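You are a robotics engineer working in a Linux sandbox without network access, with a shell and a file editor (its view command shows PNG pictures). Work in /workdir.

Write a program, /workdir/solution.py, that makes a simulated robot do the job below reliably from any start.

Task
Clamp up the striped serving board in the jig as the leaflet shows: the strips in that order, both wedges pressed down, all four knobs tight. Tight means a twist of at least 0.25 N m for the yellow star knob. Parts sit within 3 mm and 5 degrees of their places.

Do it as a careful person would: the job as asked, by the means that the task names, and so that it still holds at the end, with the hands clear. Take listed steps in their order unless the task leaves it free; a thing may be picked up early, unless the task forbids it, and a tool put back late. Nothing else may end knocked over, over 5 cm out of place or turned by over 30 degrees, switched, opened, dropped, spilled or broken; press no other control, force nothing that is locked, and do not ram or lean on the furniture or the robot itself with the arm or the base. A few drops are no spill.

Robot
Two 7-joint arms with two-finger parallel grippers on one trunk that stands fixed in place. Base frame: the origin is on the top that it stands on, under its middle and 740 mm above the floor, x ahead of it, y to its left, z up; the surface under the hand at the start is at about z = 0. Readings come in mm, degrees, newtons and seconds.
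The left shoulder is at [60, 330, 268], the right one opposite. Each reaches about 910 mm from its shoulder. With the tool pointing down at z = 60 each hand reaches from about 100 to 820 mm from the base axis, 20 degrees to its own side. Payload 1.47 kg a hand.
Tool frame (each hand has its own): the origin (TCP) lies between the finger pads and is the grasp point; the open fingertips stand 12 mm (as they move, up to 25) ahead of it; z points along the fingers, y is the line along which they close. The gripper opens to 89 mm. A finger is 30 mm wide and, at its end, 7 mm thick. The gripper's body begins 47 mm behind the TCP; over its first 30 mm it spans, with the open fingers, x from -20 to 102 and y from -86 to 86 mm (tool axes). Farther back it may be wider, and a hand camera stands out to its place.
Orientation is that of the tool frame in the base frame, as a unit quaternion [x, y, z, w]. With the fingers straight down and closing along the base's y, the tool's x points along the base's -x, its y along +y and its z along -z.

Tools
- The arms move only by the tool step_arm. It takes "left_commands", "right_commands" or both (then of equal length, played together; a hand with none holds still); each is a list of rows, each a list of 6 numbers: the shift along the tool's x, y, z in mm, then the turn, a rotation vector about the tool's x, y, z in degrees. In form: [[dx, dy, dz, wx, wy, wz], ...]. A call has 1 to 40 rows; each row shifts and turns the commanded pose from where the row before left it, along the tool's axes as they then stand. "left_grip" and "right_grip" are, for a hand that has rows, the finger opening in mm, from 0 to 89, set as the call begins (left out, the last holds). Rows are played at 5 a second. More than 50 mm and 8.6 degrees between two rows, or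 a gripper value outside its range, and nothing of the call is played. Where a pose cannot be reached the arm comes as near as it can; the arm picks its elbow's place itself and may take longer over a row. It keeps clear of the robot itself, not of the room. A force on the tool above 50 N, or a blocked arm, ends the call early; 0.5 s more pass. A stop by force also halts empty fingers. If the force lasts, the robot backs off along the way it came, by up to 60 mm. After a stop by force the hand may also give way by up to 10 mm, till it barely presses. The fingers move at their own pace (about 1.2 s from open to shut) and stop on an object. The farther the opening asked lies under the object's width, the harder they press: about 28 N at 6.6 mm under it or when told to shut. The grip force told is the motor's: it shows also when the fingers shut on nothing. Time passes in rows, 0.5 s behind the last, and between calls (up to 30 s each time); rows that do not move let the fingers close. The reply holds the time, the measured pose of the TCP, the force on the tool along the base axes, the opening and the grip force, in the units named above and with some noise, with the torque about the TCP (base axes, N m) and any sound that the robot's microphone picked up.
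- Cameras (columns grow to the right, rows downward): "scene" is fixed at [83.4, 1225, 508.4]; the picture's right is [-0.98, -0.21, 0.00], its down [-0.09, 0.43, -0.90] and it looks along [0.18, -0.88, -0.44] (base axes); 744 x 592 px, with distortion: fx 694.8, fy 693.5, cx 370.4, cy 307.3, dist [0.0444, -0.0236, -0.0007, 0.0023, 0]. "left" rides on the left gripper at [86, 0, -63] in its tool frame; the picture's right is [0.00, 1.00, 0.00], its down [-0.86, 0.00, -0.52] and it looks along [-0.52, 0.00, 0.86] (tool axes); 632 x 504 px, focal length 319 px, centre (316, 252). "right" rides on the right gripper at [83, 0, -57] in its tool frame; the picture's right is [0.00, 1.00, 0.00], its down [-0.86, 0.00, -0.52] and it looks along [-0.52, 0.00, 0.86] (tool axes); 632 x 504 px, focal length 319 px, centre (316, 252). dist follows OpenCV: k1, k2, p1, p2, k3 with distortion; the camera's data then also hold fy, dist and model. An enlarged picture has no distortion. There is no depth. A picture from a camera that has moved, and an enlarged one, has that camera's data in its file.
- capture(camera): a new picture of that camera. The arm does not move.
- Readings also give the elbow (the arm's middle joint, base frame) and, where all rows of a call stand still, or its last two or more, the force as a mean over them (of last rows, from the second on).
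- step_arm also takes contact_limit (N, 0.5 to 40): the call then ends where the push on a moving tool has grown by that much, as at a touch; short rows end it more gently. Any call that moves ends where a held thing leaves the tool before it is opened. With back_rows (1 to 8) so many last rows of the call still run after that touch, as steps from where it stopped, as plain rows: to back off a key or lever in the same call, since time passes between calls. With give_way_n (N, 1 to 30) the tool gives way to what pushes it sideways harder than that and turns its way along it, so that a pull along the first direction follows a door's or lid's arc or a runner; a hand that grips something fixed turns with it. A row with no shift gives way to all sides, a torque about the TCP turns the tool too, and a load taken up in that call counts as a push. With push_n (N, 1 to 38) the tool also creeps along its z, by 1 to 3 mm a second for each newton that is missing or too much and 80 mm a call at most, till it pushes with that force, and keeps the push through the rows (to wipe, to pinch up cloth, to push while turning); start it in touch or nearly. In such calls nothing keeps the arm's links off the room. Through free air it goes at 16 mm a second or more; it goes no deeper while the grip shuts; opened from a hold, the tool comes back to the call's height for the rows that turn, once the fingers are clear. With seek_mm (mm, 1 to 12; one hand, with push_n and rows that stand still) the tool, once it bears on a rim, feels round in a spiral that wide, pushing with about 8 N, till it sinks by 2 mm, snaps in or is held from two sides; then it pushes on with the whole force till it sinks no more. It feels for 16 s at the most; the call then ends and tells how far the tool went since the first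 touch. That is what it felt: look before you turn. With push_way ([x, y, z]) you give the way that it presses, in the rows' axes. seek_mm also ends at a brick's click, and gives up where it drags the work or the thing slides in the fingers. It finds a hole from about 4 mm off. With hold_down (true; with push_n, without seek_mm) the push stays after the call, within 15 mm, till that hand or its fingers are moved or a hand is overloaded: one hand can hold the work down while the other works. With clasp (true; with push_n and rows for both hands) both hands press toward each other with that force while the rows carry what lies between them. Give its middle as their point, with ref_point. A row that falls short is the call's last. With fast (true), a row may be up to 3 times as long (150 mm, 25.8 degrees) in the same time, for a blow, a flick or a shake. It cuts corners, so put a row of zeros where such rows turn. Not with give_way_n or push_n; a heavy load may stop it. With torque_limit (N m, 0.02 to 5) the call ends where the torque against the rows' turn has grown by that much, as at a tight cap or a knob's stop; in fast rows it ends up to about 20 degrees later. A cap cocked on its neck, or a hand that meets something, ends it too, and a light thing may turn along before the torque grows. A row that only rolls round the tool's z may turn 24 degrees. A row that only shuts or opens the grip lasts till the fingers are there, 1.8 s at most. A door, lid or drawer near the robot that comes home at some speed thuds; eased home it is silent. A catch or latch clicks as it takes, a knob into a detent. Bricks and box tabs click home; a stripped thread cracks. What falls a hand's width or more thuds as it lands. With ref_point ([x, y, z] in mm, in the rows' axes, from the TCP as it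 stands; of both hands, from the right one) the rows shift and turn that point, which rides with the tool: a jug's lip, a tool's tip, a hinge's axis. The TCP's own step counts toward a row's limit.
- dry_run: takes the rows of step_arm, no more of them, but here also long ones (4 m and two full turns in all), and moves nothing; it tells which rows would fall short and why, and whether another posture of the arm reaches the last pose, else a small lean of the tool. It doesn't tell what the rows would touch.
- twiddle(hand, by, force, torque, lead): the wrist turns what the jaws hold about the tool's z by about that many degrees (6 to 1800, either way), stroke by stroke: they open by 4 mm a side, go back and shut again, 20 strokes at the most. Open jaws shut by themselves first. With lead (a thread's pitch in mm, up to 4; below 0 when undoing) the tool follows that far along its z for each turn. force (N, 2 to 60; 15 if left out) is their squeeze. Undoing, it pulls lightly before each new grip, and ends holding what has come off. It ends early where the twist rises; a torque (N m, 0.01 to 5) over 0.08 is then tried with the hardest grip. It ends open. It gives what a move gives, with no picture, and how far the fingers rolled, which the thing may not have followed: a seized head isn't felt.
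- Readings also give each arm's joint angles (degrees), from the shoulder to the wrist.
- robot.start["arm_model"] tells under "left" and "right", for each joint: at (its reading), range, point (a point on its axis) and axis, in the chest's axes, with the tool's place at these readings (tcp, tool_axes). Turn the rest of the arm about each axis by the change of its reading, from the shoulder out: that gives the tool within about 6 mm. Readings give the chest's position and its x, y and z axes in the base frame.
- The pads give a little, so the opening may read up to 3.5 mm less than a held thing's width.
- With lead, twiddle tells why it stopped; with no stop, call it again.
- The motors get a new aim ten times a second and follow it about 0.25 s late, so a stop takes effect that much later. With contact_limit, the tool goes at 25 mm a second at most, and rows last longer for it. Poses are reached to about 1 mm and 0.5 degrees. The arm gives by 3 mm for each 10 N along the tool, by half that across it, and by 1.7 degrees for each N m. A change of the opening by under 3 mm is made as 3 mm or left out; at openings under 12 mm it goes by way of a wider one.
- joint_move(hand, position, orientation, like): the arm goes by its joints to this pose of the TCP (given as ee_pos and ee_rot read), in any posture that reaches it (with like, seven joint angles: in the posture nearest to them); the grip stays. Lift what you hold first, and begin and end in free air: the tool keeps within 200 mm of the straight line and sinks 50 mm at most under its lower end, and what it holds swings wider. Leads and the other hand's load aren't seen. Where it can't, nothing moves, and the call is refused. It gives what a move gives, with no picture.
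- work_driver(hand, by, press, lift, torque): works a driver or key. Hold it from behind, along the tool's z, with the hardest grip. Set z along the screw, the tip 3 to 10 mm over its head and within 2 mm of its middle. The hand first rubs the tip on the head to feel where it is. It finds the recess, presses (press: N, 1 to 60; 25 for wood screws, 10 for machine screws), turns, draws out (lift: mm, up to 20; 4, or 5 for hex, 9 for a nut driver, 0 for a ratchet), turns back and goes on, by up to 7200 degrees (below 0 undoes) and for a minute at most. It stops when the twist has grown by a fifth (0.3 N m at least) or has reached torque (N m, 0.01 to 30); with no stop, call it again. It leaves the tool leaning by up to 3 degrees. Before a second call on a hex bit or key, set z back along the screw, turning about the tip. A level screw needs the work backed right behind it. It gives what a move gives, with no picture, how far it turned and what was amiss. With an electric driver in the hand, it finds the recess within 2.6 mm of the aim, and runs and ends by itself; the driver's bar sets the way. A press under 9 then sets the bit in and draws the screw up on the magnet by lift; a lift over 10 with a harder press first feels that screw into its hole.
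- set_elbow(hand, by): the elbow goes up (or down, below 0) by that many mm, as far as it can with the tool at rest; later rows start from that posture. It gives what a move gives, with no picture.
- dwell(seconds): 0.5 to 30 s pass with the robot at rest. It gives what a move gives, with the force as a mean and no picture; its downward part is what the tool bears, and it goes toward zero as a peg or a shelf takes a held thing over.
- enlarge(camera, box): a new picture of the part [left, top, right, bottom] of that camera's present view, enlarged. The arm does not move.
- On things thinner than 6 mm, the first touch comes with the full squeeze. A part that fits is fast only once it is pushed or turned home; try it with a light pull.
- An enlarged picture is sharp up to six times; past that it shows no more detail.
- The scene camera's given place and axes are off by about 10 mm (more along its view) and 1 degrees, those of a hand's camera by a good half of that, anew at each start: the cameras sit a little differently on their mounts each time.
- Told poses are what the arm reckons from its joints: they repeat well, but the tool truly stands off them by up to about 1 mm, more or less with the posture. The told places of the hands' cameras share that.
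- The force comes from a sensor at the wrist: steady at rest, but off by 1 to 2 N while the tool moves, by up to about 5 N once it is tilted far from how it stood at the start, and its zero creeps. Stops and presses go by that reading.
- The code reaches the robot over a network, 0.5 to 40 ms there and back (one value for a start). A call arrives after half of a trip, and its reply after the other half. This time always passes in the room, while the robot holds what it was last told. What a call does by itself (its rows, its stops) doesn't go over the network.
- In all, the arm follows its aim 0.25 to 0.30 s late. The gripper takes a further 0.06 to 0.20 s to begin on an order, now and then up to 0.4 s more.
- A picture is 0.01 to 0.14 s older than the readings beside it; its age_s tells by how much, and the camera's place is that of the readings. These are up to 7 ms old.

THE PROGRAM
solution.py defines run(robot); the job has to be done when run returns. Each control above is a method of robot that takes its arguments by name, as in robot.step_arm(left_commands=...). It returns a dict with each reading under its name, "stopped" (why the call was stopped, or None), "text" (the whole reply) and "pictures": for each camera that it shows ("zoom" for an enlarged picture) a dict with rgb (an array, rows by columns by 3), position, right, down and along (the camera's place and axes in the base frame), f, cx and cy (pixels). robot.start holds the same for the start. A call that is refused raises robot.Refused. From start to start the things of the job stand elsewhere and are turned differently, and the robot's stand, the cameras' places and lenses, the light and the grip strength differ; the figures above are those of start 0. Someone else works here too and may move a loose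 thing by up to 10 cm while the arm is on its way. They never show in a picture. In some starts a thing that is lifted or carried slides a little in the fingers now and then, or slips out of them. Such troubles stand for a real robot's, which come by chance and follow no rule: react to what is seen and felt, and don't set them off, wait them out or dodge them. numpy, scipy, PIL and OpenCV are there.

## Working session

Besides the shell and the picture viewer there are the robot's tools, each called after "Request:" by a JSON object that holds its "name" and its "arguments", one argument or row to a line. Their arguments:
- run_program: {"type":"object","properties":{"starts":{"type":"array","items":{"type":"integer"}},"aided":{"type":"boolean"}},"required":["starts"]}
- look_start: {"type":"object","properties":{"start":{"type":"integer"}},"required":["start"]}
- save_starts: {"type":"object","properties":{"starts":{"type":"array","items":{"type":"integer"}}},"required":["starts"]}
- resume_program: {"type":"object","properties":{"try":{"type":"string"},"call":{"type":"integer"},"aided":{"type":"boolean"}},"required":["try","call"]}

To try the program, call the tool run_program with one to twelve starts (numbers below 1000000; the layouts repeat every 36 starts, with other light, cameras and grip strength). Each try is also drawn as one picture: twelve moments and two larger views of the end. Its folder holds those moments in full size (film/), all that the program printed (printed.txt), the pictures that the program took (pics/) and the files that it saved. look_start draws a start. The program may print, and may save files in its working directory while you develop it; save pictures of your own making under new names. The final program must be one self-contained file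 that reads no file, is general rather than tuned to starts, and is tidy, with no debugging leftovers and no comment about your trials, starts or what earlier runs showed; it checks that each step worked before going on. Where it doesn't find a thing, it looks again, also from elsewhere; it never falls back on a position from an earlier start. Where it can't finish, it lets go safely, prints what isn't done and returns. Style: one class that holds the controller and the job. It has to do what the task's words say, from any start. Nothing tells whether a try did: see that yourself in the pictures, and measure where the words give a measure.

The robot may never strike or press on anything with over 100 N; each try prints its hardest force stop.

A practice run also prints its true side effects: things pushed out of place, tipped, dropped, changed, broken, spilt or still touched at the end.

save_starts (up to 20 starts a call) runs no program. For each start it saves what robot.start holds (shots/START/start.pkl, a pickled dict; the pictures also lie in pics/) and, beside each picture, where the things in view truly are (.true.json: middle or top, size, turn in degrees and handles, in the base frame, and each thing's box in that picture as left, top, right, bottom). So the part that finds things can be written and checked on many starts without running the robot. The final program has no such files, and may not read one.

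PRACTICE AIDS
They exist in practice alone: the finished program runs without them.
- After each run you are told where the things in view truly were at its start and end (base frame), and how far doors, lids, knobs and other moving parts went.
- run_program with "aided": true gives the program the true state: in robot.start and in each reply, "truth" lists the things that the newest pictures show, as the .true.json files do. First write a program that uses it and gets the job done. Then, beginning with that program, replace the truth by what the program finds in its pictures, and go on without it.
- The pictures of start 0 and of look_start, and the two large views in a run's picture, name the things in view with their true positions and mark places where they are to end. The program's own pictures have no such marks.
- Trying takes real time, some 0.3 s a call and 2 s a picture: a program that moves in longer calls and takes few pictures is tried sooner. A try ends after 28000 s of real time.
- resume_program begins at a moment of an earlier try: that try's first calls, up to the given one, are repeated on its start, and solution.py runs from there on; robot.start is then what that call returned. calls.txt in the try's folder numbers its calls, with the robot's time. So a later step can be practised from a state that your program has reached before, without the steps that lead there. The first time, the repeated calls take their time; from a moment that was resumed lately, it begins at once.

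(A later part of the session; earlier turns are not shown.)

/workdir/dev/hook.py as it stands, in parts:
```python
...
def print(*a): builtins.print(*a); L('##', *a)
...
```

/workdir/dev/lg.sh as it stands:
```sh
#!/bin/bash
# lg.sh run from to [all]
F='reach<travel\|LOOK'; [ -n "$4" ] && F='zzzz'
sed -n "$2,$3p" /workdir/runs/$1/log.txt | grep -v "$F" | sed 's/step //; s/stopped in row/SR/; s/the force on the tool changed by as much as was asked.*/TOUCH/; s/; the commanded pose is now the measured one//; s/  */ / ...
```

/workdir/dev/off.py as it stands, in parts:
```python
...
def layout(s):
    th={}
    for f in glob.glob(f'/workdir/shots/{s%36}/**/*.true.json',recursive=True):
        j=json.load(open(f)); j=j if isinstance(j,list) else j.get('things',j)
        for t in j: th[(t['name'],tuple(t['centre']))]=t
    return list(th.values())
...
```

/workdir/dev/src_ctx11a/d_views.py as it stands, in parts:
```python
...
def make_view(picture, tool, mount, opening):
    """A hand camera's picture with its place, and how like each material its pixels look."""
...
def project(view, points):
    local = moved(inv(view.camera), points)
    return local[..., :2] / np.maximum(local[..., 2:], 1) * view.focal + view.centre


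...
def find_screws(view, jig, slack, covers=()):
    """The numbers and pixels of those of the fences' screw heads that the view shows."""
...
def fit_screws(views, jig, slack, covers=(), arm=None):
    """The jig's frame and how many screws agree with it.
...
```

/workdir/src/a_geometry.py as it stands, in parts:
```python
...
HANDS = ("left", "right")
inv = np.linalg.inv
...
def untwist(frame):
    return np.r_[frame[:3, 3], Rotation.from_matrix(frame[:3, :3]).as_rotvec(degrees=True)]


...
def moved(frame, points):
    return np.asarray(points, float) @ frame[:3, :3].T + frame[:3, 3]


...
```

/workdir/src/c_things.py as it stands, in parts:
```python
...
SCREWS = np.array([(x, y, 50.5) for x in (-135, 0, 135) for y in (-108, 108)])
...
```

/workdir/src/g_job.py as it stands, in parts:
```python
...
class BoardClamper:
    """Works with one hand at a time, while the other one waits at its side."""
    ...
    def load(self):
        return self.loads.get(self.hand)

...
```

Request:
{"name": "run_program", "arguments": {
  "starts": [3,6,39,42,4,27],
  "aided": true
}}

```text
start 3: the program ran to its end; ended at 300 s after 155 calls; force stops 0; side effects: none; picture: runs/039_start3/film.png
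truly, at the start (base frame, mm): clamping jig middle [387.0, 150.0, 40.0], turned -90.0 degrees; cherry strip middle [345.0, 452.0, 13.0], turned 3.0 degrees; narrow maple strip middle [398.0, -32.0, 13.0], turned 5.0 degrees; walnut strip middle [342.0, 350.0, 13.0], turned 2.0 degrees; wide maple strip middle [446.0, 524.0, 13.0], turned 8.0 degrees; walnut strip middle [371.0, 600.0, 13.0], turned 177.0 degrees; narrow maple strip middle [273.0, 389.0, 13.0], turned 178.0 degrees; cherry strip middle [400.0, -91.0, 13.0], turned 5.0 degrees; pressure bar middle [356.0, -159.0, 22.0], turned -6.0 degrees; wedge middle [184.0, 214.0, 7.0], turned -54.0 degrees; oak clamping bar middle [432.0, -217.0, 9.0], turned -87.0 degrees; wedge middle [115.0, -160.0, 7.0], turned -139.0 degrees; oak clamping bar middle [316.0, -318.0, 9.0], turned -79.0 degrees; yellow star knob middle [160.0, 310.0, 11.0], turned 22.0 degrees; yellow star knob middle [56.0, 154.0, 11.0], turned 51.0 degrees; yellow star knob middle [157.0, 119.0, 11.0], turned -130.0 degrees
truly, at the end (base frame, mm): clamping jig middle [387.0, 150.0, 40.0], turned -90.0 degrees; cherry strip middle [345.0, 452.0, 13.0], turned 3.0 degrees; narrow maple strip middle [398.0, -32.0, 13.0], turned 5.0 degrees; walnut strip middle [342.0, 350.0, 13.0], turned 2.0 degrees; wide maple strip middle [446.0, 524.0, 13.0], turned 8.0 degrees; walnut strip middle [371.0, 600.0, 13.0], turned 177.0 degrees; narrow maple strip middle [273.0, 389.0, 13.0], turned 178.0 degrees; cherry strip middle [400.0, -91.0, 13.0], turned 5.0 degrees; pressure bar middle [356.0, -159.0, 22.0], turned -6.0 degrees; wedge middle [184.0, 214.0, 7.0], turned -54.0 degrees; oak clamping bar middle [432.0, -217.0, 9.0], turned -87.0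 degrees; wedge middle [161.0, -179.0, 30.0], turned 150.0 degrees; oak clamping bar middle [316.0, -318.0, 9.0], turned -79.0 degrees; yellow star knob middle [210.0, 292.0, 11.0], turned 22.0 degrees; yellow star knob middle [157.0, 119.0, 11.0], turned -130.0 degrees; yellow star knob middle [141.0, -17.0, 11.0], turned 35.0 degrees
no landing 3
no landing 4

start 6: the program ran to its end; ended at 234 s after 120 calls; force stops 0; side effects: none; picture: runs/039_start6/film.png
truly, at the start (base frame, mm): clamping jig middle [387.0, -150.0, 40.0], turned -90.0 degrees; cherry strip middle [446.0, 321.0, 13.0], turned -162.0 degrees; narrow maple strip middle [399.0, -353.0, 13.0], turned 8.0 degrees; walnut strip middle [398.0, 51.0, 13.0], turned 5.0 degrees; wide maple strip middle [429.0, 188.0, 13.0], turned 0.0 degrees; walnut strip middle [123.0, 134.0, 13.0], turned 97.0 degrees; narrow maple strip middle [384.0, 127.0, 13.0], turned -4.0 degrees; cherry strip middle [327.0, -405.0, 13.0], turned 0.0 degrees; pressure bar middle [523.0, -452.0, 22.0], turned -177.0 degrees; wedge middle [139.0, -204.0, 7.0], turned 56.0 degrees; oak clamping bar middle [366.0, -686.0, 9.0], turned -91.0 degrees; wedge middle [215.0, -162.0, 7.0], turned 0.0 degrees; oak clamping bar middle [291.0, -568.0, 9.0], turned -102.0 degrees; yellow star knob middle [176.0, -62.0, 11.0], turned 139.0 degrees; yellow star knob middle [213.0, 73.0, 11.0], turned -93.0 degrees; yellow star knob middle [53.0, -248.0, 11.0], turned -162.0 degrees
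truly, at the end (base frame, mm): clamping jig middle [387.0, -150.0, 40.0], turned -90.0 degrees; cherry strip middle [446.0, 321.0, 13.0], turned -162.0 degrees; narrow maple strip middle [399.0, -353.0, 13.0], turned 8.0 degrees; walnut strip middle [398.0, 51.0, 13.0], turned 5.0 degrees; wide maple strip middle [429.0, 188.0, 13.0], turned 0.0 degrees; walnut strip middle [123.0, 134.0, 13.0], turned 97.0 degrees; narrow maple strip middle [384.0, 127.0, 13.0], turned -4.0 degrees; cherry strip middle [327.0, -405.0, 13.0], turned 0.0 degrees; pressure bar middle [523.0, -452.0, 22.0], turned -177.0 degrees; oak clamping bar middle [366.0, -686.0, 9.0], turned -91.0 degrees; wedge middle [215.0, -162.0, 7.0], turned 0.0 degrees; oak clamping bar middle [291.0, -568.0, 9.0], turned -102.0 degrees; yellow star knob middle [176.0, -62.0, 11.0], turned 139.0 degrees; yellow star knob middle [83.0, -74.0, 11.0], turned 163.0 degrees; yellow star knob middle [213.0, 73.0, 11.0], turned -93.0 degrees; yellow star knob middle [58.0, -225.0, 11.0], turned -164.0 degrees
no landing 3
no landing 3

start 39: the program ran to its end; ended at 338 s after 189 calls; force stops 0; side effects: none; picture: runs/039_start39/film.png
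truly, at the start (base frame, mm): clamping jig middle [387.0, 150.0, 40.0], turned -90.0 degrees; cherry strip middle [345.0, 452.0, 13.0], turned 3.0 degrees; narrow maple strip middle [398.0, -32.0, 13.0], turned 5.0 degrees; walnut strip middle [342.0, 350.0, 13.0], turned 2.0 degrees; wide maple strip middle [446.0, 524.0, 13.0], turned 8.0 degrees; walnut strip middle [371.0, 600.0, 13.0], turned 177.0 degrees; narrow maple strip middle [273.0, 389.0, 13.0], turned 178.0 degrees; cherry strip middle [400.0, -91.0, 13.0], turned 5.0 degrees; pressure bar middle [356.0, -159.0, 22.0], turned -6.0 degrees; wedge middle [184.0, 214.0, 7.0], turned -54.0 degrees; oak clamping bar middle [432.0, -217.0, 9.0], turned -87.0 degrees; wedge middle [115.0, -160.0, 7.0], turned -139.0 degrees; oak clamping bar middle [316.0, -318.0, 9.0], turned -79.0 degrees; yellow star knob middle [160.0, 310.0, 11.0], turned 22.0 degrees; yellow star knob middle [56.0, 154.0, 11.0], turned 51.0 degrees; yellow star knob middle [157.0, 119.0, 11.0], turned -130.0 degrees
truly, at the end (base frame, mm): clamping jig middle [387.0, 150.0, 40.0], turned -90.0 degrees; cherry strip middle [345.0, 452.0, 13.0], turned 3.0 degrees; narrow maple strip middle [398.0, -32.0, 13.0], turned 5.0 degrees; walnut strip middle [342.0, 350.0, 13.0], turned 2.0 degrees; wide maple strip middle [446.0, 524.0, 13.0], turned 8.0 degrees; walnut strip middle [371.0, 600.0, 13.0], turned 177.0 degrees; narrow maple strip middle [273.0, 389.0, 13.0], turned 178.0 degrees; cherry strip middle [400.0, -91.0, 13.0], turned 5.0 degrees; pressure bar middle [356.0, -159.0, 22.0], turned -6.0 degrees; wedge middle [184.0, 214.0, 7.0], turned -54.0 degrees; oak clamping bar middle [432.0, -217.0, 9.0], turned -87.0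 degrees; wedge middle [193.0, -91.0, 11.0], turned -60.0 degrees; oak clamping bar middle [316.0, -318.0, 9.0], turned -79.0 degrees; yellow star knob middle [182.0, 292.0, 11.0], turned 22.0 degrees; yellow star knob middle [157.0, 119.0, 11.0], turned -130.0 degrees; yellow star knob middle [141.0, -17.0, 11.0], turned 35.0 degrees
no landing 3

start 42: the program ran to its end; ended at 198 s after 108 calls; force stops 0; side effects: none; picture: runs/039_start42/film.png
truly, at the start (base frame, mm): clamping jig middle [387.0, -150.0, 40.0], turned -90.0 degrees; cherry strip middle [446.0, 321.0, 13.0], turned -162.0 degrees; narrow maple strip middle [399.0, -353.0, 13.0], turned 8.0 degrees; walnut strip middle [398.0, 51.0, 13.0], turned 5.0 degrees; wide maple strip middle [429.0, 188.0, 13.0], turned 0.0 degrees; walnut strip middle [123.0, 134.0, 13.0], turned 97.0 degrees; narrow maple strip middle [384.0, 127.0, 13.0], turned -4.0 degrees; cherry strip middle [327.0, -405.0, 13.0], turned 0.0 degrees; pressure bar middle [523.0, -452.0, 22.0], turned -177.0 degrees; wedge middle [139.0, -204.0, 7.0], turned 56.0 degrees; oak clamping bar middle [366.0, -686.0, 9.0], turned -91.0 degrees; oak clamping bar middle [291.0, -568.0, 9.0], turned -102.0 degrees; yellow star knob middle [176.0, -62.0, 11.0], turned 139.0 degrees; yellow star knob middle [83.0, -74.0, 11.0], turned 163.0 degrees; yellow star knob middle [213.0, 73.0, 11.0], turned -93.0 degrees; yellow star knob middle [53.0, -248.0, 11.0], turned -162.0 degrees
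truly, at the end (base frame, mm): clamping jig middle [387.0, -150.0, 40.0], turned -90.0 degrees; cherry strip middle [446.0, 321.0, 13.0], turned -162.0 degrees; narrow maple strip middle [399.0, -353.0, 13.0], turned 8.0 degrees; walnut strip middle [398.0, 51.0, 13.0], turned 5.0 degrees; wide maple strip middle [429.0, 188.0, 13.0], turned 0.0 degrees; walnut strip middle [123.0, 134.0, 13.0], turned 97.0 degrees; narrow maple strip middle [384.0, 127.0, 13.0], turned -4.0 degrees; cherry strip middle [327.0, -405.0, 13.0], turned 0.0 degrees; pressure bar middle [523.0, -452.0, 22.0], turned -177.0 degrees; wedge middle [139.0, -204.0, 7.0], turned 56.0 degrees; oak clamping bar middle [366.0, -686.0, 9.0], turned -91.0 degrees; wedge middle [215.0, -162.0, 7.0], turned 0.0 degrees; oak clamping bar middle [291.0, -568.0, 9.0], turned -102.0 degrees; yellow star knob middle [176.0, -62.0, 11.0], turned 139.0 degrees; yellow star knob middle [83.0, -74.0, 11.0], turned 163.0 degrees; yellow star knob middle [213.0, 73.0, 11.0], turned -93.0 degrees
drag: neither hand gets there
no landing 3
no landing 3

start 4: the program ran to its end; ended at 236 s after 129 calls; force stops 0; side effects: none; picture: runs/039_start4/film.png
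truly, at the start (base frame, mm): clamping jig middle [426.0, 217.0, 40.0], turned -9.0 degrees; cherry strip middle [215.0, 582.0, 13.0], turned 175.0 degrees; narrow maple strip middle [370.0, 40.0, 13.0], turned 0.0 degrees; walnut strip middle [469.0, 422.0, 13.0], turned 10.0 degrees; wide maple strip middle [401.0, 653.0, 13.0], turned 1.0 degrees; walnut strip middle [414.0, 702.0, 13.0], turned -177.0 degrees; narrow maple strip middle [285.0, 486.0, 13.0], turned -1.0 degrees; cherry strip middle [430.0, -6.0, 13.0], turned -1.0 degrees; pressure bar middle [342.0, -71.0, 22.0], turned 10.0 degrees; wedge middle [133.0, 47.0, 7.0], turned 112.0 degrees; oak clamping bar middle [398.0, -149.0, 9.0], turned -87.0 degrees; wedge middle [87.0, 180.0, 7.0], turned -135.0 degrees; oak clamping bar middle [392.0, -249.0, 9.0], turned -91.0 degrees; yellow star knob middle [186.0, 244.0, 11.0], turned -121.0 degrees; yellow star knob middle [273.0, 411.0, 11.0], turned -127.0 degrees; yellow star knob middle [169.0, 349.0, 11.0], turned 59.0 degrees
truly, at the end (base frame, mm): clamping jig middle [426.0, 217.0, 40.0], turned -9.0 degrees; cherry strip middle [215.0, 582.0, 13.0], turned 175.0 degrees; narrow maple strip middle [370.0, 40.0, 13.0], turned 0.0 degrees; walnut strip middle [469.0, 422.0, 13.0], turned 10.0 degrees; wide maple strip middle [401.0, 653.0, 13.0], turned 1.0 degrees; walnut strip middle [414.0, 702.0, 13.0], turned -177.0 degrees; narrow maple strip middle [285.0, 486.0, 13.0], turned -1.0 degrees; cherry strip middle [430.0, -6.0, 13.0], turned -1.0 degrees; pressure bar middle [342.0, -71.0, 22.0], turned 10.0 degrees; wedge middle [133.0, 47.0, 7.0], turned 112.0 degrees; oak clamping bar middle [398.0, -149.0, 9.0], turned -87.0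 degrees; wedge middle [87.0, 180.0, 7.0], turned -135.0 degrees; oak clamping bar middle [392.0, -249.0, 9.0], turned -91.0 degrees; yellow star knob middle [186.0, 244.0, 11.0], turned -121.0 degrees; yellow star knob middle [273.0, 411.0, 11.0], turned -127.0 degrees; yellow star knob middle [51.0, 109.0, 11.0], turned 16.0 degrees
no landing 3
no landing 3

start 27: the program ran to its end; ended at 281 s after 154 calls; force stops 0; side effects: none; picture: runs/039_start27/film.png
truly, at the start (base frame, mm): clamping jig middle [440.0, 232.0, 40.0], turned 90.0 degrees; cherry strip middle [370.0, 560.0, 13.0], turned 0.0 degrees; narrow maple strip middle [274.0, -277.0, 13.0], turned -7.0 degrees; walnut strip middle [414.0, 483.0, 13.0], turned 19.0 degrees; wide maple strip middle [398.0, 607.0, 13.0], turned -1.0 degrees; walnut strip middle [418.0, 750.0, 13.0], turned -165.0 degrees; narrow maple strip middle [424.0, 659.0, 13.0], turned -4.0 degrees; cherry strip middle [152.0, -84.0, 13.0], turned 75.0 degrees; pressure bar middle [351.0, -70.0, 22.0], turned 2.0 degrees; wedge middle [234.0, 248.0, 7.0], turned 72.0 degrees; oak clamping bar middle [355.0, -123.0, 9.0], turned -87.0 degrees; wedge middle [370.0, -5.0, 7.0], turned -143.0 degrees; oak clamping bar middle [368.0, -179.0, 9.0], turned -89.0 degrees; yellow star knob middle [212.0, 369.0, 11.0], turned -123.0 degrees; yellow star knob middle [125.0, 84.0, 11.0], turned -23.0 degrees; yellow star knob middle [150.0, 403.0, 11.0], turned -98.0 degrees
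truly, at the end (base frame, mm): clamping jig middle [440.0, 232.0, 40.0], turned 90.0 degrees; cherry strip middle [370.0, 560.0, 13.0], turned 0.0 degrees; narrow maple strip middle [274.0, -277.0, 13.0], turned -7.0 degrees; walnut strip middle [414.0, 483.0, 13.0], turned 19.0 degrees; wide maple strip middle [398.0, 607.0, 13.0], turned -1.0 degrees; walnut strip middle [418.0, 750.0, 13.0], turned -165.0 degrees; narrow maple strip middle [424.0, 659.0, 13.0], turned -4.0 degrees; cherry strip middle [152.0, -84.0, 13.0], turned 75.0 degrees; pressure bar middle [351.0, -70.0, 22.0], turned 2.0 degrees; wedge middle [234.0, 248.0, 7.0], turned 72.0 degrees; oak clamping bar middle [355.0, -123.0, 9.0], turned -87.0 degrees; wedge middle [370.0, -5.0, 7.0], turned -143.0 degrees; oak clamping bar middle [368.0, -179.0, 9.0], turned -89.0 degrees; yellow star knob middle [212.0, 369.0, 11.0], turned -123.0 degrees; yellow star knob middle [84.0, 200.0, 11.0], turned 87.0 degrees; yellow star knob middle [125.0, 84.0, 11.0], turned -23.0 degrees
no landing 3
no landing 3
```

```bash
cd /workdir; for s in 3 39 6 42 4 27; do echo == $s; grep "^KNOB\|^SIDE\|drag<\|<drag" runs/039_start$s/log.txt | grep -v "swing\|grip<" | sed 's/stopped in row.*/STOP/' | cut -c1-200; done
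```

```text
== 3
KNOB [158.  310.9  11.4] inf
88 166/163 l step reach<travel<go_to_any<drag 6  p [171.5, 314.6, 52.7] F [0.3, 0.2, -0.4] T-0.05,0.09,-0.01 o 0.0 q [-14 -14   1 168  12  65  98]  
89 168/165 l step feel<drag 8 {'contact_limit': 2} p [172.7, 314.5, 43.3] F [0.2, 0.4, 0.5] T-0.04,0.01,0.01 o 0.0 q [-14 -11   1 168  12  62  97] STOP
92 174/172 l step reach<rise<drag 4  p [222.7, 295.8, 101.6] F [0.2, 0.4, -0.4] T-0.07,0.08,0.00 o 0.0 q [-11 -14   3 157  15  75 103]  
KNOB [209.9 291.4  11.5] 4.7017193434889055
SIDE U 104 up [-0.   1.   0.1] e [0.6 0.8 0.2] 0.92 0.84 [[184.0, 214.0, 7.0], [115.0, -160.0, 7.0]]
SIDE U 106 up [-0.   1.   0.1] e [ 0.5  0.9 -0.1] 0.95 0.82 [[184.0, 214.0, 7.0], [115.0, -160.0, 7.0]]
SIDE U 108 up [-0.   1.   0.1] e [-0.3  0.9  0.1] 0.96 0.83 [[184.0, 214.0, 7.0], [115.0, -160.0, 7.0]]
SIDE U 116 up [0.  1.  0.1] e [-0.5  0.8  0. ] 0.94 0.79 [[184.0, 214.0, 7.0], [115.0, -160.0, 7.0]]
SIDE U 118 up [0.  1.  0.1] e [-0.5  0.8  0.3] 0.90 0.79 [[184.0, 214.0, 7.0], [115.0, -160.0, 7.0]]
SIDE U 120 up [0.  1.  0.1] e [0.3 0.9 0.2] 0.96 0.79 [[184.0, 214.0, 7.0], [115.0, -160.0, 7.0]]
== 39
KNOB [164.1 309.1  11.4] inf
85 154/158 r step reach<travel<go_to_any<drag 3  p [167.5, 299.5, 52.6] F [0.3, -0.1, 0.2] T0.01,0.02,0.04 o 0.0 q [ 67  35  10 106  69  23 -17]  
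86 156/159 r step feel<drag 8 {'contact_limit': 2} p [167.5, 299.7, 43.3] F [0.4, -0.1, 0.3] T0.05,0.06,0.03 o 0.0 q [ 67  37  11 106  69  22 -18] STOP
89 161/165 r step reach<rise<drag 4  p [191.0, 280.3, 99.9] F [0.2, -0.3, -0.3] T0.06,0.03,0.02 o 0.0 q [ 64  27   9 110  63  27 -12]  
KNOB [186.4 290.2  11.6] 3.697525084600885
SIDE U 103 up [0.  1.  0.1] e [0.6 0.8 0.2] 0.92 0.84 [[184.0, 214.0, 7.0], [115.0, -160.0, 7.0]]
SIDE U 105 up [0.  1.  0.1] e [ 0.5  0.9 -0.1] 0.94 0.87 [[184.0, 214.0, 7.0], [115.0, -160.0, 7.0]]
SIDE U 107 up [0.  1.  0.1] e [-0.2  0.9  0.4] 0.89 0.74 [[184.0, 214.0, 7.0], [115.0, -160.0, 7.0]]
SIDE U 114 up [-0.   1.   0.1] e [-0.5  0.8  0.3] 0.93 0.79 [[184.0, 214.0, 7.0], [115.0, -160.0, 7.0]]
SIDE U 116 up [-0.   1.   0.1] e [-0.6  0.8  0. ] 0.96 0.86 [[184.0, 214.0, 7.0], [115.0, -160.0, 7.0]]
SIDE U 120 up [-0.   1.   0.1] e [0.3 0.9 0.4] 0.91 0.79 [[184.0, 214.0, 7.0], [115.0, -160.0, 7.0]]
SIDE F 177 up [0.  1.  0.1] e [-0.6  0.8  0.1] 0.81 0.95 [[184.0, 214.0, 7.0], [193.0, -91.0, 11.0]]
SIDE F 179 up [0.  1.  0.1] e [0.6 0.8 0.1] 0.79 0.95 [[184.0, 214.0, 7.0], [193.0, -91.0, 11.0]]
SIDE F 181 up [0.  1.  0.1] e [ 0.5  0.9 -0.2] 0.74 0.94 [[184.0, 214.0, 7.0], [193.0, -91.0, 11.0]]
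== 6
KNOB [  52.4 -248.1   11.2] inf
78 157/156 r step reach<travel<go_to_any<drag 13  p [-25.5, -210.1, 438.5] F [0.3, 0.1, 0.5] T0.02,0.07,0.00 o 0.0 q [117 -32  13 111  -7 132 153]  
80 163/160 r step reach<travel<go_to_any<drag 15  p [53.2, -236.0, 52.7] F [0.0, -0.7, 1.5] T0.21,0.01,0.02 o 0.0 q [ 85 -15   7 169   3  66  89]  
81 165/162 r step feel<drag 8 {'contact_limit': 2} p [52.5, -235.1, 43.5] F [-0.4, -0.8, 1.3] T0.19,-0.03,0.05 o 0.0 q [ 85 -12   7 168   2  63  89] STOP
84 170/168 r step reach<rise<drag 4  p [57.8, -204.8, 103.0] F [-0.1, -0.8, 1.4] T0.21,-0.01,0.02 o 0.0 q [ 83 -19   7 160   2  78  88]  
KNOB [  57.5 -224.5   11.5] 2.3146731715588067
SIDE U 99 up [-0.   1.   0.1] e [0.6 0.8 0.1] 0.96 0.82 [[139.0, -204.0, 7.0], [215.0, -162.0, 7.0]]
SIDE U 101 up [-0.   1.   0.1] e [0.5 0.8 0.4] 0.91 0.81 [[139.0, -204.0, 7.0], [215.0, -162.0, 7.0]]
SIDE U 103 up [-0.   1.   0.1] e [ 0.5  0.9 -0.2] 0.95 0.71 [[139.0, -204.0, 7.0], [215.0, -162.0, 7.0]]
SIDE U 109 up [-0.   1.   0.1] e [0.6 0.8 0.1] 0.93 0.72 [[139.0, -204.0, 7.0], [215.0, -162.0, 7.0]]
SIDE U 111 up [-0.   1.   0.1] e [-0.5  0.9 -0.2] 0.95 0.73 [[139.0, -204.0, 7.0], [215.0, -162.0, 7.0]]
SIDE U 113 up [-0.   1.   0.1] e [ 0.5  0.9 -0.2] 0.93 0.73 [[139.0, -204.0, 7.0], [215.0, -162.0, 7.0]]
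== 42
KNOB [  52.8 -248.7   11.1] inf
KNOB [  53.2 -248.3   11.2] inf
SIDE U 87 up [-0.   1.   0.1] e [0.6 0.8 0.1] 0.95 0.83 [[139.0, -204.0, 7.0], [215.0, -162.0, 7.0]]
SIDE U 89 up [-0.   1.   0.1] e [0.5 0.8 0.4] 0.92 0.81 [[139.0, -204.0, 7.0], [215.0, -162.0, 7.0]]
SIDE U 91 up [-0.   1.   0.1] e [ 0.5  0.9 -0.2] 0.94 0.73 [[139.0, -204.0, 7.0], [215.0, -162.0, 7.0]]
SIDE U 98 up [0.  1.  0.1] e [0.6 0.8 0.1] 0.92 0.78 [[139.0, -204.0, 7.0], [215.0, -162.0, 7.0]]
SIDE U 100 up [0.  1.  0.1] e [-0.5  0.9 -0.2] 0.94 0.74 [[139.0, -204.0, 7.0], [215.0, -162.0, 7.0]]
SIDE U 102 up [0.  1.  0.1] e [ 0.5  0.9 -0.2] 0.93 0.71 [[139.0, -204.0, 7.0], [215.0, -162.0, 7.0]]
== 4
KNOB [169.1 349.5  11.2] 7.699546333486072
84 156/159 r step reach<travel<go_to_any<drag 2  p [180.8, 349.5, 52.8] F [-1.1, 0.0, 2.8] T-0.10,-0.33,-0.04 o 0.0 q [ 63  53   9  75  41  53 -17]  
85 158/161 r step feel<drag 9 {'contact_limit': 2} p [181.3, 348.7, 43.7] F [-0.9, -0.1, 3.5] T-0.11,-0.31,-0.04 o 0.0 q [ 63  53   9  75  41  52 -17] STOP
88 164/168 r step reach<rise<drag 4  p [208.6, 396.5, 103.7] F [-1.1, 0.2, 2.7] T-0.12,-0.34,-0.04 o 0.0 q [64 63  8 48 35 66 -6]  
KNOB [196.  395.9  11.1] 2.269045892604213
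SIDE U 102 up [-0.   1.   0.1] e [0.6 0.8 0. ] 0.96 0.79 [[133.0, 47.0, 7.0], [87.0, 180.0, 7.0]]
SIDE U 104 up [-0.   1.   0.1] e [-0.6  0.8  0.2] 0.86 0.82 [[133.0, 47.0, 7.0], [87.0, 180.0, 7.0]]
SIDE U 106 up [-0.   1.   0.1] e [0.3 0.8 0.6] 0.81 0.83 [[133.0, 47.0, 7.0], [87.0, 180.0, 7.0]]
SIDE U 114 up [-0.   1.   0.1] e [ 0.5  0.8 -0. ] 0.95 0.81 [[133.0, 47.0, 7.0], [87.0, 180.0, 7.0]]
SIDE U 118 up [-0.   1.   0.1] e [-0.3  0.9  0.1] 0.96 0.85 [[133.0, 47.0, 7.0], [87.0, 180.0, 7.0]]
SIDE U 120 up [-0.   1.   0.1] e [ 0.1  0.9 -0.4] 0.93 0.72 [[133.0, 47.0, 7.0], [87.0, 180.0, 7.0]]
== 27
KNOB [150.2 402.2  11.2] 3.0296202432434534
100 184/181 l step reach<travel<go_to_any<drag 3  p [155.6, 414.6, 53.8] F [0.0, -0.1, 0.1] T0.02,-0.01,-0.01 o 0.0 q [-48  -9  -2 163   5  65 -85]  
101 186/183 l step feel<drag 9 {'contact_limit': 2} p [155.6, 414.6, 43.8] F [0.4, 0.0, 0.8] T0.03,0.01,-0.02 o 0.0 q [-48  -7  -2 163   6  63 -85] STOP
104 191/189 l step reach<rise<drag 4  p [150.3, 443.1, 102.5] F [-0.1, 0.0, 0.1] T0.00,-0.02,-0.01 o 0.0 q [-50 -15  -5 157   1  77 -86]  
KNOB [145.4 430.9  11.3] 2.581091391556839
KNOB [ 56.2 210.4  11.3] 0.3859695279770782
118 219/219 l step reach<travel<go_to_any<drag 3  p [64.0, 199.4, 54.6] F [0.0, -0.1, 0.2] T0.00,-0.03,0.01 o 0.0 q [ 72  -9   1 163   9  65 -83]  
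119 221/221 l step feel<drag 9 {'contact_limit': 2} p [64.2, 199.2, 44.0] F [0.1, -0.1, 0.3] T0.00,-0.02,0.00 o 0.0 q [ 72  -7   1 163  10  62 -84] STOP
122 227/227 l step reach<rise<drag 4  p [92.3, 188.5, 101.6] F [0.1, 0.0, 0.2] T-0.02,-0.01,0.02 o 0.0 q [ 68 -15   0 158   5  77 -85]  
KNOB [ 83.7 200.5  11.1] 0.20829103660732284
SIDE U 133 up [-0.   1.   0.1] e [-0.5  0.8  0.3] 0.90 0.74 [[234.0, 248.0, 7.0], [370.0, -5.0, 7.0]]
SIDE U 135 up [-0.   1.   0.1] e [0.5 0.8 0.2] 0.96 0.80 [[234.0, 248.0, 7.0], [370.0, -5.0, 7.0]]
SIDE U 137 up [-0.   1.   0.1] e [0.4 0.8 0.5] 0.86 0.81 [[234.0, 248.0, 7.0], [370.0, -5.0, 7.0]]
SIDE U 144 up [-0.   1.   0.1] e [-0.6  0.8  0.1] 0.94 0.76 [[234.0, 248.0, 7.0], [370.0, -5.0, 7.0]]
SIDE U 146 up [-0.   1.   0.1] e [0.6 0.8 0.2] 0.92 0.75 [[234.0, 248.0, 7.0], [370.0, -5.0, 7.0]]
SIDE U 148 up [-0.   1.   0.1] e [ 0.5  0.9 -0.1] 0.94 0.82 [[234.0, 248.0, 7.0], [370.0, -5.0, 7.0]]
```

```bash
cd /workdir; grep -n "calibrate (" runs/039_start39/log.txt | cut -c1-250; W=200 dev/lg.sh 039_start39 72 100 all | cut -c1-200; python3 dev/sv.py runs/039_start39 /tmp/a.jpg 2 1 $(grep "LOOK look_at inspect" runs/039_start39/log.txt | head -4 | cut -d' ' -f1)
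```

```text
41:   calibrate (array([ 86. ,  -1. , -62.3, -23.9, -25.1,  87.8]), array([387.2, 150.3, -89.9]), array([-0.1, -1.5, -0.2,  0.9,  0.2,  0.5, -0. ]))
76:   calibrate (array([ 86.5,  -3.7, -65.2, -24.4, -24.7,  87.2]), array([389.9, 147.5, -90.4]), array([ 0.1, -1.7, -3.9,  0.5,  1. ,  0.7, -0. ]))
70 126/126 r join swing<travel<calibrate<survey 0 p [334.3,238.2,275.8] F [0.4,-0.3,-0.2] T0.06,0.04,0.04 o 88.9 q [ 55 20 2 87 21 60 -16] 
71 128/127 r join swing<travel<calibrate<survey 0 p [355.1,181.8,214.4] F [0.2,-0.1,0.0] T0.01,0.02,0.02 o 88.9 q [ 45 13 3 112 56 47 -72] 
72 130/128 r join swing<travel<calibrate<survey 0 p [386.8,55.8,127.8] F [0.0,0.0,-1.0] T0.11,0.00,0.02 o 88.9 q [ 36 6 3 137 91 35 -129] 
73 LOOK calibrate new
 calibrate (array([ 86.5,-3.7,-65.2,-24.4,-24.7,87.2]),array([389.9,147.5,-90.4]),array([ 0.1,-1.7,-3.9,0.5,1. ,0.7,-0. ]))
 survey ('cher(345,452,13) waln(372,600,13) STND(210,25,15) narr(273,388,12) wide(446,524,13) wedg(182,210,7) knob(160,116,11) knob(160,310,11) cher(399,-92,13) waln(343,350,12) oak (316,-320,9) oak (
==== drag (<<run_path>.BoardClamper object at 0x7fecbfa952b0>,) call 73
74 136/138 r join swing<travel<look_at<inspect 0 p [301.3,162.3,126.2] F [0.0,-0.1,-0.8] T0.11,-0.02,0.01 o 88.9 q [ 63 11 -2 131 116 24 -137] 
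75 137/139 r join swing<travel<look_at<inspect 0 p [160.1,218.5,110.0] F [0.0,-0.2,-0.7] T0.12,0.01,0.03 o 88.9 q [ 89 15 -8 125 141 13 -146] 
76 138/140 r reach<travel<look_at<inspect 3 p [160.7,218.8,80.2] F [0.2,0.0,-0.5] T0.06,0.01,0.04 o 88.9 q [ 90 19 -9 125 145 17 -150] 
77 LOOK look_at inspect
78 141/145 r reach<travel<look_at<inspect 4 p [161.1,163.2,104.7] F [0.4,-0.3,-0.6] T0.11,0.03,0.05 o 88.9 q [ 89 8 -10 136 144 17 -152] 
79 143/146 r join swing<travel<look_at<inspect 0 p [196.6,282.3,168.4] F [0.6,-0.1,-0.3] T0.05,0.05,0.07 o 88.9 q [ 67 21 0 115 97 43 -137] 
80 144/147 r join swing<travel<look_at<inspect 0 p [259.3,229.0,143.2] F [0.2,-0.2,0.7] T-0.02,-0.05,0.01 o 88.9 q [ 47 33 8 94 49 68 -122] 
81 146/148 r reach<travel<look_at<inspect 3 p [258.9,258.1,132.0] F [0.1,-0.4,0.0] T0.05,0.00,-0.03 o 88.9 q [ 49 39 8 87 49 67 -119] 
82 LOOK look_at inspect
 inspect cher(345,452,13) waln(372,600,13) STND(210,25,15) narr(277,387,12) wide(446,524,13) wedg(186,212,7) knob(159,118,11) cher(399,-92,13) waln(343,350,12) oak (316,-320,9) oak (432,-218,9) narr(3
KNOB [164.1 309.1 11.4] inf
83 150/154 r grip<go_to_any<drag 1 {'right_grip': 0.0} p [259.1,258.0,132.0] F [0.2,-0.5,0.3] T0.04,-0.03,-0.03 o 0.0 q [ 49 39 8 88 49 67 -119] 
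84 153/157 r join swing<travel<go_to_any<drag 0 p [167.7,298.5,82.4] F [0.4,0.1,0.1] T-0.01,0.04,0.06 o 0.0 q [ 68 31 9 107 65 25 -12] 
85 154/158 r reach<travel<go_to_any<drag 3 p [167.5,299.5,52.6] F [0.3,-0.1,0.2] T0.01,0.02,0.04 o 0.0 q [ 67 35 10 106 69 23 -17] 
86 156/159 r feel<drag 8 {'contact': 2} p [167.5,299.7,43.3] F [0.4,-0.1,0.3] T0.05,0.06,0.03 o 0.0 q [ 67 37 11 106 69 22 -18] SR 7 (right hand): TOUCH
 feel 4.7
87 157/161 r drag 3 {'push_n': 5,'push_way': [-0.0,0.6,0.7]} p [167.6,300.1,43.2] F [0.6,-0.9,6.2] T0.04,0.13,0.09 o 0.0 q [ 66 37 11 105 69 22 -18] 
88 160/164 r drag 9 {'push_n': 5,'push_way': [-0.0,0.6,0.7]} p [190.4,281.6,43.3] F [-0.5,1.4,3.8] T0.07,0.09,0.01 o 0.0 q [ 63 35 11 108 69 24 -21] 
89 161/165 r reach<rise<drag 4 p [191.0,280.3,99.9] F [0.2,-0.3,-0.3] T0.06,0.03,0.02 o 0.0 q [ 64 27 9 110 63 27 -12] 
90 164/167 r join swing<travel<look_at<inspect 0 p [246.9,259.5,103.0] F [0.1,0.0,0.3] T-0.01,-0.03,0.02 o 0.0 q [ 55 36 8 91 37 56 -110] 
91 166/169 r grip<look_at<inspect 1 {'right_grip': 89.0} p [247.0,259.5,103.0] F [0.1,-0.4,0.0] T0.05,0.00,-0.01 o 88.9 q [ 55 36 8 91 37 56 -111] 
92 LOOK look_at inspect
```

```bash
cd /workdir; cat > /tmp/cs.py <<'E'
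exec(open('/workdir/dev/off.py').read())
import re
for f in sorted(glob.glob('/workdir/runs/03[2-9]_*/log.txt')+glob.glob('/workdir/runs/029_*/log.txt')):
    n=int(f.split('start')[1].split('/')[0]); j=[t for t in layout(n) if t['name']=='clamping jig'][0]
    out=[];hand=None
    for l in open(f):
        m=re.match(r'\d+ \d+/\d+ (\w) ',l)
        if m: hand=m.group(1)
        if l.startswith('   calibrate'):
            a=[np.array(eval('['+x+']')) for x in re.findall(r'array\(\[(.*?)\]\)',l)]
            out.append('%s %4.1f %4.1f %4.1f z%.1f'%(hand,*(a[1][:2]-j['centre'][:2]),(a[1][2]-j['yaw']+180)%360-180,abs(a[2]).max()))
    if out: print(f.split('/')[3],int(j['centre'][1]),' | '.join(out))
E
python3 /tmp/cs.py
```

```text
029_start1 17 l -0.1  0.1  0.0 z0.6 | r  0.0 -0.3  0.0 z0.7
029_start13 -157 l  0.2  0.6  0.4 z0.7 | r -0.6 -0.2  0.2 z0.9
029_start2 150 l -0.3  0.6  0.2 z0.9 | r -0.2  0.1  0.1 z0.4
029_start3 150 l -0.2  0.0  0.1 z1.4 | r -0.6  0.4  0.1 z0.3
029_start34 297 l  0.1  0.0 -0.4 z1.0 | r -0.5  0.9 -0.3 z0.7
029_start5 197 l -0.4  0.3  0.5 z0.9 | r -0.4  0.5  0.5 z0.6
029_start7 141 l  0.1 -0.6 -0.1 z0.7 | r -0.5  0.6  0.1 z1.0
029_start8 166 l -0.3 -0.7  0.1 z0.5 | r -0.6  0.3  0.3 z1.3
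032_start10 50 l -0.2  0.1 -0.1 z0.9 | r  0.3 -0.3 -0.1 z0.6
032_start12 150 l  0.0  0.1  0.0 z0.5 | r  0.0  0.0  0.1 z2.3
032_start14 -75 l  0.1  0.1 -0.3 z1.0 | r  0.3 -0.6 -0.4 z1.5
032_start15 -250 l -0.7 -0.1  0.0 z0.6 | r -0.5  0.8  0.3 z0.9
032_start17 50 l  0.1  0.6  0.2 z1.0 | r  0.6 -0.4 -0.1 z0.8
032_start18 -50 l -0.1  0.1  0.1 z1.4 | r  0.0  0.4  0.1 z0.8
032_start19 50 l  0.4 -0.1  0.0 z0.8 | r -0.4  0.7  0.1 z1.1
032_start9 -50 l -0.2 -0.4 -0.1 z1.3 | r -0.3  0.7  0.1 z1.9
033_start0 200 l  0.0  0.1  0.0 z0.8 | r  0.5  0.4  0.0 z1.0
033_start15 -250 l  0.2  0.6  0.0 z0.5 | r -0.3  1.1  0.3 z1.2
033_start22 50 l -0.2  0.3  0.0 z1.7 | r -0.5 -0.2  0.0 z0.6
034_start0 200 l -0.2 -0.1  0.0 z0.3 | r  0.1 -0.5 -0.1 z0.6
034_start15 -250 l  0.7  0.3  0.1 z0.9 | r -0.4  1.1  0.3 z0.7
034_start22 50 l  0.0  0.0  0.0 z1.8 | r  0.4  0.3  0.0 z0.6
035_start0 200 l  0.0 -0.1  0.0 z0.9 | r -0.6  0.6  0.1 z0.7
035_start15 -250 l  0.5  0.3  0.0 z0.9 | r  0.1  0.8  0.3 z1.8
035_start22 50 l -0.2  0.1  0.1 z1.6 | r -0.1  0.2  0.1 z0.3
036_start0 200 l -0.2  0.0  0.0 z0.5 | r  0.2  0.1  0.0 z1.1
036_start22 50 l  0.0  0.1  0.0 z1.5 | r -0.3  0.5  0.0 z0.4
036_start4 217 l -0.3 -0.7  0.1 z0.5 | r  1.1  0.1  0.1 z1.4
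037_start15 -250 l  0.5  0.0  0.1 z0.5 | r -0.6  1.0  0.3 z0.8
037_start22 50 l  0.1  0.3  0.0 z2.1 | r -0.3  0.0  0.0 z0.3
037_start23 11 l  0.0 -0.2  0.1 z0.4 | r  0.7 -0.6  0.2 z1.0
037_start26 150 l  0.1  0.2  0.0 z1.1 | r -0.1 -0.3  0.0 z0.5
037_start27 232 l  0.2 -0.4 -0.1 z1.1 | r  0.9 -1.0 -0.2 z1.1
037_start28 -32 l -0.9 -0.4 -0.5 z0.7 | r -0.8  0.0 -0.4 z1.1
037_start29 -50 l -0.4  0.4  0.1 z0.6 | r -0.6  0.5  0.1 z1.1
037_start30 -50 l -1.0 -0.4 -0.1 z2.1 | r  0.2 -0.3 -0.1 z1.0
038_start15 -250 l  0.1  0.5  0.0 z0.4 | r -0.4  0.8  0.3 z1.1
038_start21 250 l -0.6  0.1  0.0 z1.9 | r  0.6 -0.3 -0.1 z0.7
038_start27 232 l -0.5 -0.3 -0.2 z0.9 | r  0.3 -1.0 -0.2 z0.8
038_start3 150 l  0.0 -0.2  0.0 z1.3 | r -0.9  0.4  0.1 z0.3
038_start31 -50 l  0.2  0.3  0.0 z0.7 | r  0.2  0.2  0.0 z0.6
038_start32 -17 l  1.1  0.8  0.6 z1.4 | r  0.0  0.0  0.3 z1.5
038_start33 -47 l -0.4  0.0 -0.1 z0.8 | r -0.4 -0.4 -0.3 z0.4
038_start34 297 l  0.4  0.2 -0.4 z0.9 | r  0.4  0.4 -0.3 z0.8
038_start35 -50 l  0.3  0.8  0.0 z0.7 | r  0.2  0.1  0.0 z1.1
038_start6 -150 l -1.0 -0.3 -0.2 z0.8 | r  0.1  0.1  0.1 z1.7
039_start27 232 l -0.3 -0.6 -0.2 z0.9 | r -0.7  0.3  0.1 z0.7
039_start3 150 l -0.2  0.2  0.1 z1.4 | r -1.4  0.8  0.2 z0.7
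039_start39 150 l  0.2  0.3  0.1 z1.5 | r  2.9 -2.5 -0.4 z3.9
039_start4 217 l -0.3 -0.3  0.1 z0.5 | r -0.3  0.4  0.2 z0.6
039_start42 -150 l -0.2 -0.3  0.0 z0.7 | r  0.4  0.0  0.0 z1.1
039_start6 -150 l -2.3 -0.3 -0.2 z1.4 | r  0.2 -0.1  0.0 z0.9
```

```bash
cd /workdir; cat dev/sv.py; cat dev/t_recal.py
```

```text
"""sv.py run out cols scale n... : logged views with the model drawn in"""
exec(open('/workdir/dev/off.py').read())
def logged(run,n):
    d=pickle.load(open(f'{run}/v/{n:04d}.pkl','rb')); rgb=cv2.imread(f'{run}/v/{n:04d}.png')[...,::-1].copy()
    return make_view(dict(rgb=rgb,f=319.2,cx=316,cy=252),d['tool'],d['mount'],d['opening']),d
if __name__=='__main__':
    run,out,cols,sc=sys.argv[1],sys.argv[2],int(sys.argv[3]),float(sys.argv[4]); ims=[]
    ns=[int(a) for a in sys.argv[5:]] or sorted(int(f[-8:-4]) for f in glob.glob(run+'/v/*.pkl'))
    for n in ns:
        v,d=logged(run,n); P=[(KINDS[k],T) for k,T in d['loose']+d['placed']]
        if d['load']: P.append((KINDS[d['load'][0]],v.tool@d['load'][1]))
        im=draw(v,P,2)
        if d['jig'] is not None:
            for u in (project(v,moved(d['jig'],SCREWS))+.5)*2-.5: cv2.circle(im,tuple(int(x) for x in np.clip(u,-99,9999)),3,(255,0,255),-1)
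        im=cv2.resize(im,None,fx=sc/2,fy=sc/2,interpolation=cv2.INTER_AREA); cv2.putText(im,f"{n} {d['who']}",(4,14),0,.5,(255,0,255)); ims.append(im)
    while len(ims)%cols: ims.append(ims[0]*0)
    cv2.imwrite(out,np.vstack([np.hstack(ims[i:i+cols]) for i in range(0,len(ims),cols)]))
exec(open('/workdir/dev/sv.py').read().rsplit("\nif __name__",1)[0])
def calviews(run,hand):
    st=pickle.load(open(glob.glob(run+'/state_0.pkl')[0],'rb'))['start']; pic=st['pictures'][hand]; V=[]
    for f in sorted(glob.glob(run+'/v/*.pkl')):
        d=pickle.load(open(f,'rb')); n=int(f[-8:-4])
        if d['hand']!=hand: continue
        if V and not np.allclose(d['mount'],m0): return V,m0,d['mount'],D,pic
        m0=d['mount']; rgb=cv2.imread(f[:-3]+'png')[...,::-1].copy()
        v=make_view(dict(pic,rgb=rgb),d['tool'],m0,d['opening']); v.n=n; V.append(v); D=d
if __name__=='__main__':
  run=sys.argv[1]
  for hand in HANDS:
    V,m0,m1,d,pic=calviews(run,hand); jig=d['jig']; m=m0
    t=[t for t in d['truth'] if t['name']=='clamping jig'][0]; print(hand,'f',pic['f'],'truth',t['centre'],t['yaw'],'told',untwist(m0),'start jig',untwist(jig))
    for slack in (18,8,4,4):
        jig,m,ag=fit_screws(V,jig,m,slack); print(slack,ag,untwist(inv(m0)@m),untwist(jig)[[0,1,5]])
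    for v in V:
        nums,px=find_screws(v,jig,4); print(v.n,np.int32(v.camera[:3,3]),v.camera[:3,2],'yaw %.0f'%np.degrees(np.arctan2(v.tool[1,0],v.tool[0,0])),nums,(project(v,moved(jig,SCREWS[nums]))-px).round(1).ravel())
```

```bash
cd /workdir; cat > dev/t_cal2.py <<'E'
exec(open('/workdir/dev/sv.py').read().rsplit("\nif __name__",1)[0])
import copy
class Fake: Refused=ValueError
def calviews(run):
    st=pickle.load(open(run+'/state_0.pkl','rb')); r=Fake(); r.start=st['start']; c=BoardClamper(r); V={h:[] for h in HANDS}; jig0={}
    for f in sorted(glob.glob(run+'/v/*.pkl')):
        d=pickle.load(open(f,'rb')); h=d['hand']
        if abs(d['zeros']).max()>0:
            if all(V.values()): break
            continue
        v=make_view(dict(r.start['pictures'][h],rgb=cv2.imread(f[:-3]+'png')[...,::-1].copy()),d['tool'],d['mount'],d['opening'])
        v.n=int(f[-8:-4]); v.hand=h; v.told=d['told']; v.joints=d['joints']; V[h].append(v); jig0[h]=d['jig']
    return c,V,jig0
if __name__=='__main__':
  run,hand=sys.argv[1:3]; c,V,jig0=calviews(run); V=V[hand]; jig=jig0[hand]; arm=c.arms[hand]; m0=arm.mount.copy(); print(untwist(jig))
  for slack in (18,8,4,4):
    jig,ag=fit_screws(V,jig,slack,arm=arm); print(slack,ag,untwist(inv(m0)@arm.mount),untwist(jig)[[0,1,5]],arm.zeros)
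  for v in V:
    nums,px=find_screws(v,jig,4); print(v.n,np.int32(v.camera[:3,3]),v.camera[:3,2],np.int32(v.joints),nums,(project(v,moved(jig,SCREWS[nums]))-px).round(1).ravel())
E
python3 dev/t_cal2.py runs/039_start39 right;  python3 dev/t_cal2.py runs/039_start6 left; python3 - <<'E'
import pickle
for r in ('039_start39','039_start3','039_start6'):
    st=pickle.load(open(f'/workdir/runs/{r}/state_0.pkl','rb'))['start']
    for h in ('left','right'): print(r,h,{k:v for k,v in st['pictures'][h].items() if k in('f','cx','cy','dist','fy','age_s')})
E
```

```text
[387.19 150.28   0.     0.     0.   -89.95]
18 41 [-3.44  0.35 -2.34 -0.29 -0.18 -0.48] [389.38 148.06 -90.3 ] [ 0.02 -0.15 -0.32  0.03  0.1   0.07 -0.01]
8 40 [-3.5   0.35 -2.42 -0.3  -0.17 -0.47] [389.92 147.51 -90.38] [ 0.01 -0.17 -0.39  0.05  0.1   0.07  0.  ]
4 40 [-3.51  0.36 -2.42 -0.3  -0.17 -0.47] [389.93 147.5  -90.38] [ 0.01 -0.17 -0.39  0.05  0.1   0.07 -0.  ]
4 40 [-3.51  0.35 -2.42 -0.3  -0.17 -0.47] [389.93 147.5  -90.38] [ 0.01 -0.17 -0.39  0.05  0.1   0.07 -0.  ]
47 [ 333 -214  509] [ 0.    0.2  -0.98] [ 41 -16   3 102 -14 108 131] [2, 3, 4, 5] [0.3 0.  0.3 0.  0.3 0.3 0.2 0.1]
50 [385 344 245] [-0.   -0.44 -0.9 ] [ 59  42   1  66   1  67 -30] [0, 1] [-0.6 -0.4 -0.5  0.3]
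53 [ 472 -136  418] [-0.16  0.28 -0.95] [   2    8    0  102   43   95 -123] [0, 2, 3, 4, 5] [-0.3  0.  -0.5  0.2 -0.2  0.3 -0.3  0.  -0.2  0.4]
57 [261  21 318] [ 0.32  0.   -0.95] [ 77 -14   6 145 -59  60 120] [1, 3, 4, 5] [ 0.9 -0.   0.2 -0.2 -0.3 -0.5  0.1 -0.3]
60 [393 112 297] [ 0.    0.66 -0.75] [ 54  25   2  82   4  64 145] [0, 1, 2, 3] [ 0.1  0.2 -0.1 -0.4  0.2  0.5 -0.1 -0.4]
62 [616  20 388] [-0.66  0.   -0.75] [ 32  32   3  52   3 102  36] [0, 1, 2, 3, 4, 5] [ 0.2  0.1  0.6  0.  -0.1 -0.   0.1 -0.1  0.1 -0.3 -0.1 -0.2]
64 [190 128 389] [ 0.57 -0.33 -0.75] [ 55  -1  11 100  -9  82 -81] [1, 2, 3, 4, 5] [ 0.  -0.  -0.2  0.3  0.   0.1  0.2  0.3  0.1  0.2]
67 [423  33 253] [-0.06 -0.03 -1.  ] [  36   56   11   46    0  112 -164] [2, 4, 5] [ 3.8 -0.1  2.2  0.   0.6  0.4]
69 [413 295 458] [-0.17 -0.09 -0.98] [ 68  27  -1  62 -11  73  38] [0, 1, 2, 3, 5] [-0.9 -0.2 -0.8 -0.1 -0.7 -0.5 -1.  -0.4 -1.1 -0.5]
73 [385  59 237] [ 0.    0.32 -0.95] [  36    6    3  137   91   35 -129] [0, 1, 2, 3] [ 0.1  0.5  0.8 -0.4 -0.4  0.1  0.8  0.1]
[ 395. -145.    0.    0.    0.   90.]
18 41 [-9.57 -1.15 -9.46 -0.06 -0.03 -0.39] [ 385.14 -150.35   89.82] [-0.02  0.07  0.12 -0.   -0.01  0.07  0.01]
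8 45 [-9.56 -1.16 -9.69 -0.07 -0.02 -0.37] [ 384.73 -150.34   89.79] [-0.    0.1   0.14  0.   -0.01  0.09 -0.  ]
4 45 [-9.56 -1.11 -9.77 -0.07 -0.02 -0.37] [ 384.69 -150.3    89.79] [-0.    0.12  0.14 -0.   -0.01  0.09  0.  ]
4 45 [-9.56 -1.11 -9.77 -0.07 -0.02 -0.37] [ 384.69 -150.3    89.79] [-0.    0.12  0.14 -0.   -0.01  0.09 -0.  ]
11 [371 135 515] [-0.   -0.19 -0.98] [ 39   1   8  83 -14 109 134] [0, 1, 2, 3, 4, 5] [-0.3 -0.1 -0.1 -0.2 -0.2  0.2 -0.1 -0.  -0.   0.2 -0.2 -0.2]
13 [320 219 516] [-0.   -0.19 -0.98] [ 40 -17   3 103 -14 108 130] [2, 3, 4, 5] [ 0.3  0.3  0.5  0.3  0.  -0.1  0.3  0.1]
16 [ 402 -347  249] [-0.    0.44 -0.9 ] [ 58  42   2  66   1  67 -31] [0, 1] [ 0.5 -0.2  0.1  0.1]
19 [402 160 424] [ 0.   -0.32 -0.95] [   1  -26   -2  140   51   74 -108] [2, 3, 4, 5] [ 0.1 -0.1 -0.8 -0.1  0.1 -0.  -0.3  0.2]
22 [ 186 -165  391] [ 0.57 -0.33 -0.76] [  70   14    0   82   -6   75 -138] [0, 1, 2, 3, 4] [ 0.3  0.5  0.2  0.6  0.2  0.2  0.2  0.1 -0.  -0.1]
25 [357  -6 258] [ 0.07  0.   -1.  ] [ 69  -6  -6 144 -56  38 106] [2, 4, 5] [ 0.1 -0.2 -0.  -0.  -0.7  0.2]
28 [448 -24 348] [-0.07  0.   -1.  ] [  27   46    5   49   15  113 -144] [0, 1, 3, 4, 5] [-1.   0.  -0.2  0.9 -0.4  1.3 -0.1 -0.2 -0.7 -0.6]
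30 [628  -6 390] [-0.66 -0.   -0.75] [ 33  33   0  51   5 103  35] [0, 1, 2, 3, 4, 5] [-0.1 -0.5 -0.3 -0.4 -0.3 -0.3 -0.7 -0.4 -0.7 -0.1 -0.9  0.1]
33 [384 -24 224] [-0.   -0.65 -0.76] [ 51  15   1 108   7  47 137] [2, 3] [-0.1  2.1  0.3  2.7]
35 [ 426 -285  462] [-0.17  0.1  -0.98] [ 65  27   0  63 -12  73  37] [0, 1, 2, 3, 4] [-0.  -0.  -0.2 -0.1  0.  -0.1  0.   0.4  0.6  0.1]
37 [ 332 -139  439] [ 0.22  0.38 -0.9 ] [ 45   2   3  92   4  83 -71] [0, 2, 3, 4, 5] [ 0.8 -0.4  0.5 -0.4  0.2  0.1  0.6 -0.3  0.5  0.2]
039_start39 left {'f': 319.2, 'cx': 316.0, 'cy': 252.0, 'age_s': 0.07}
039_start39 right {'f': 319.2, 'cx': 316.0, 'cy': 252.0, 'age_s': 0.095}
039_start3 left {'f': 319.2, 'cx': 316.0, 'cy': 252.0, 'age_s': 0.027}
039_start3 right {'f': 319.2, 'cx': 316.0, 'cy': 252.0, 'age_s': 0.029}
039_start6 left {'f': 319.2, 'cx': 316.0, 'cy': 252.0, 'age_s': 0.121}
039_start6 right {'f': 319.2, 'cx': 316.0, 'cy': 252.0, 'age_s': 0.095}
```

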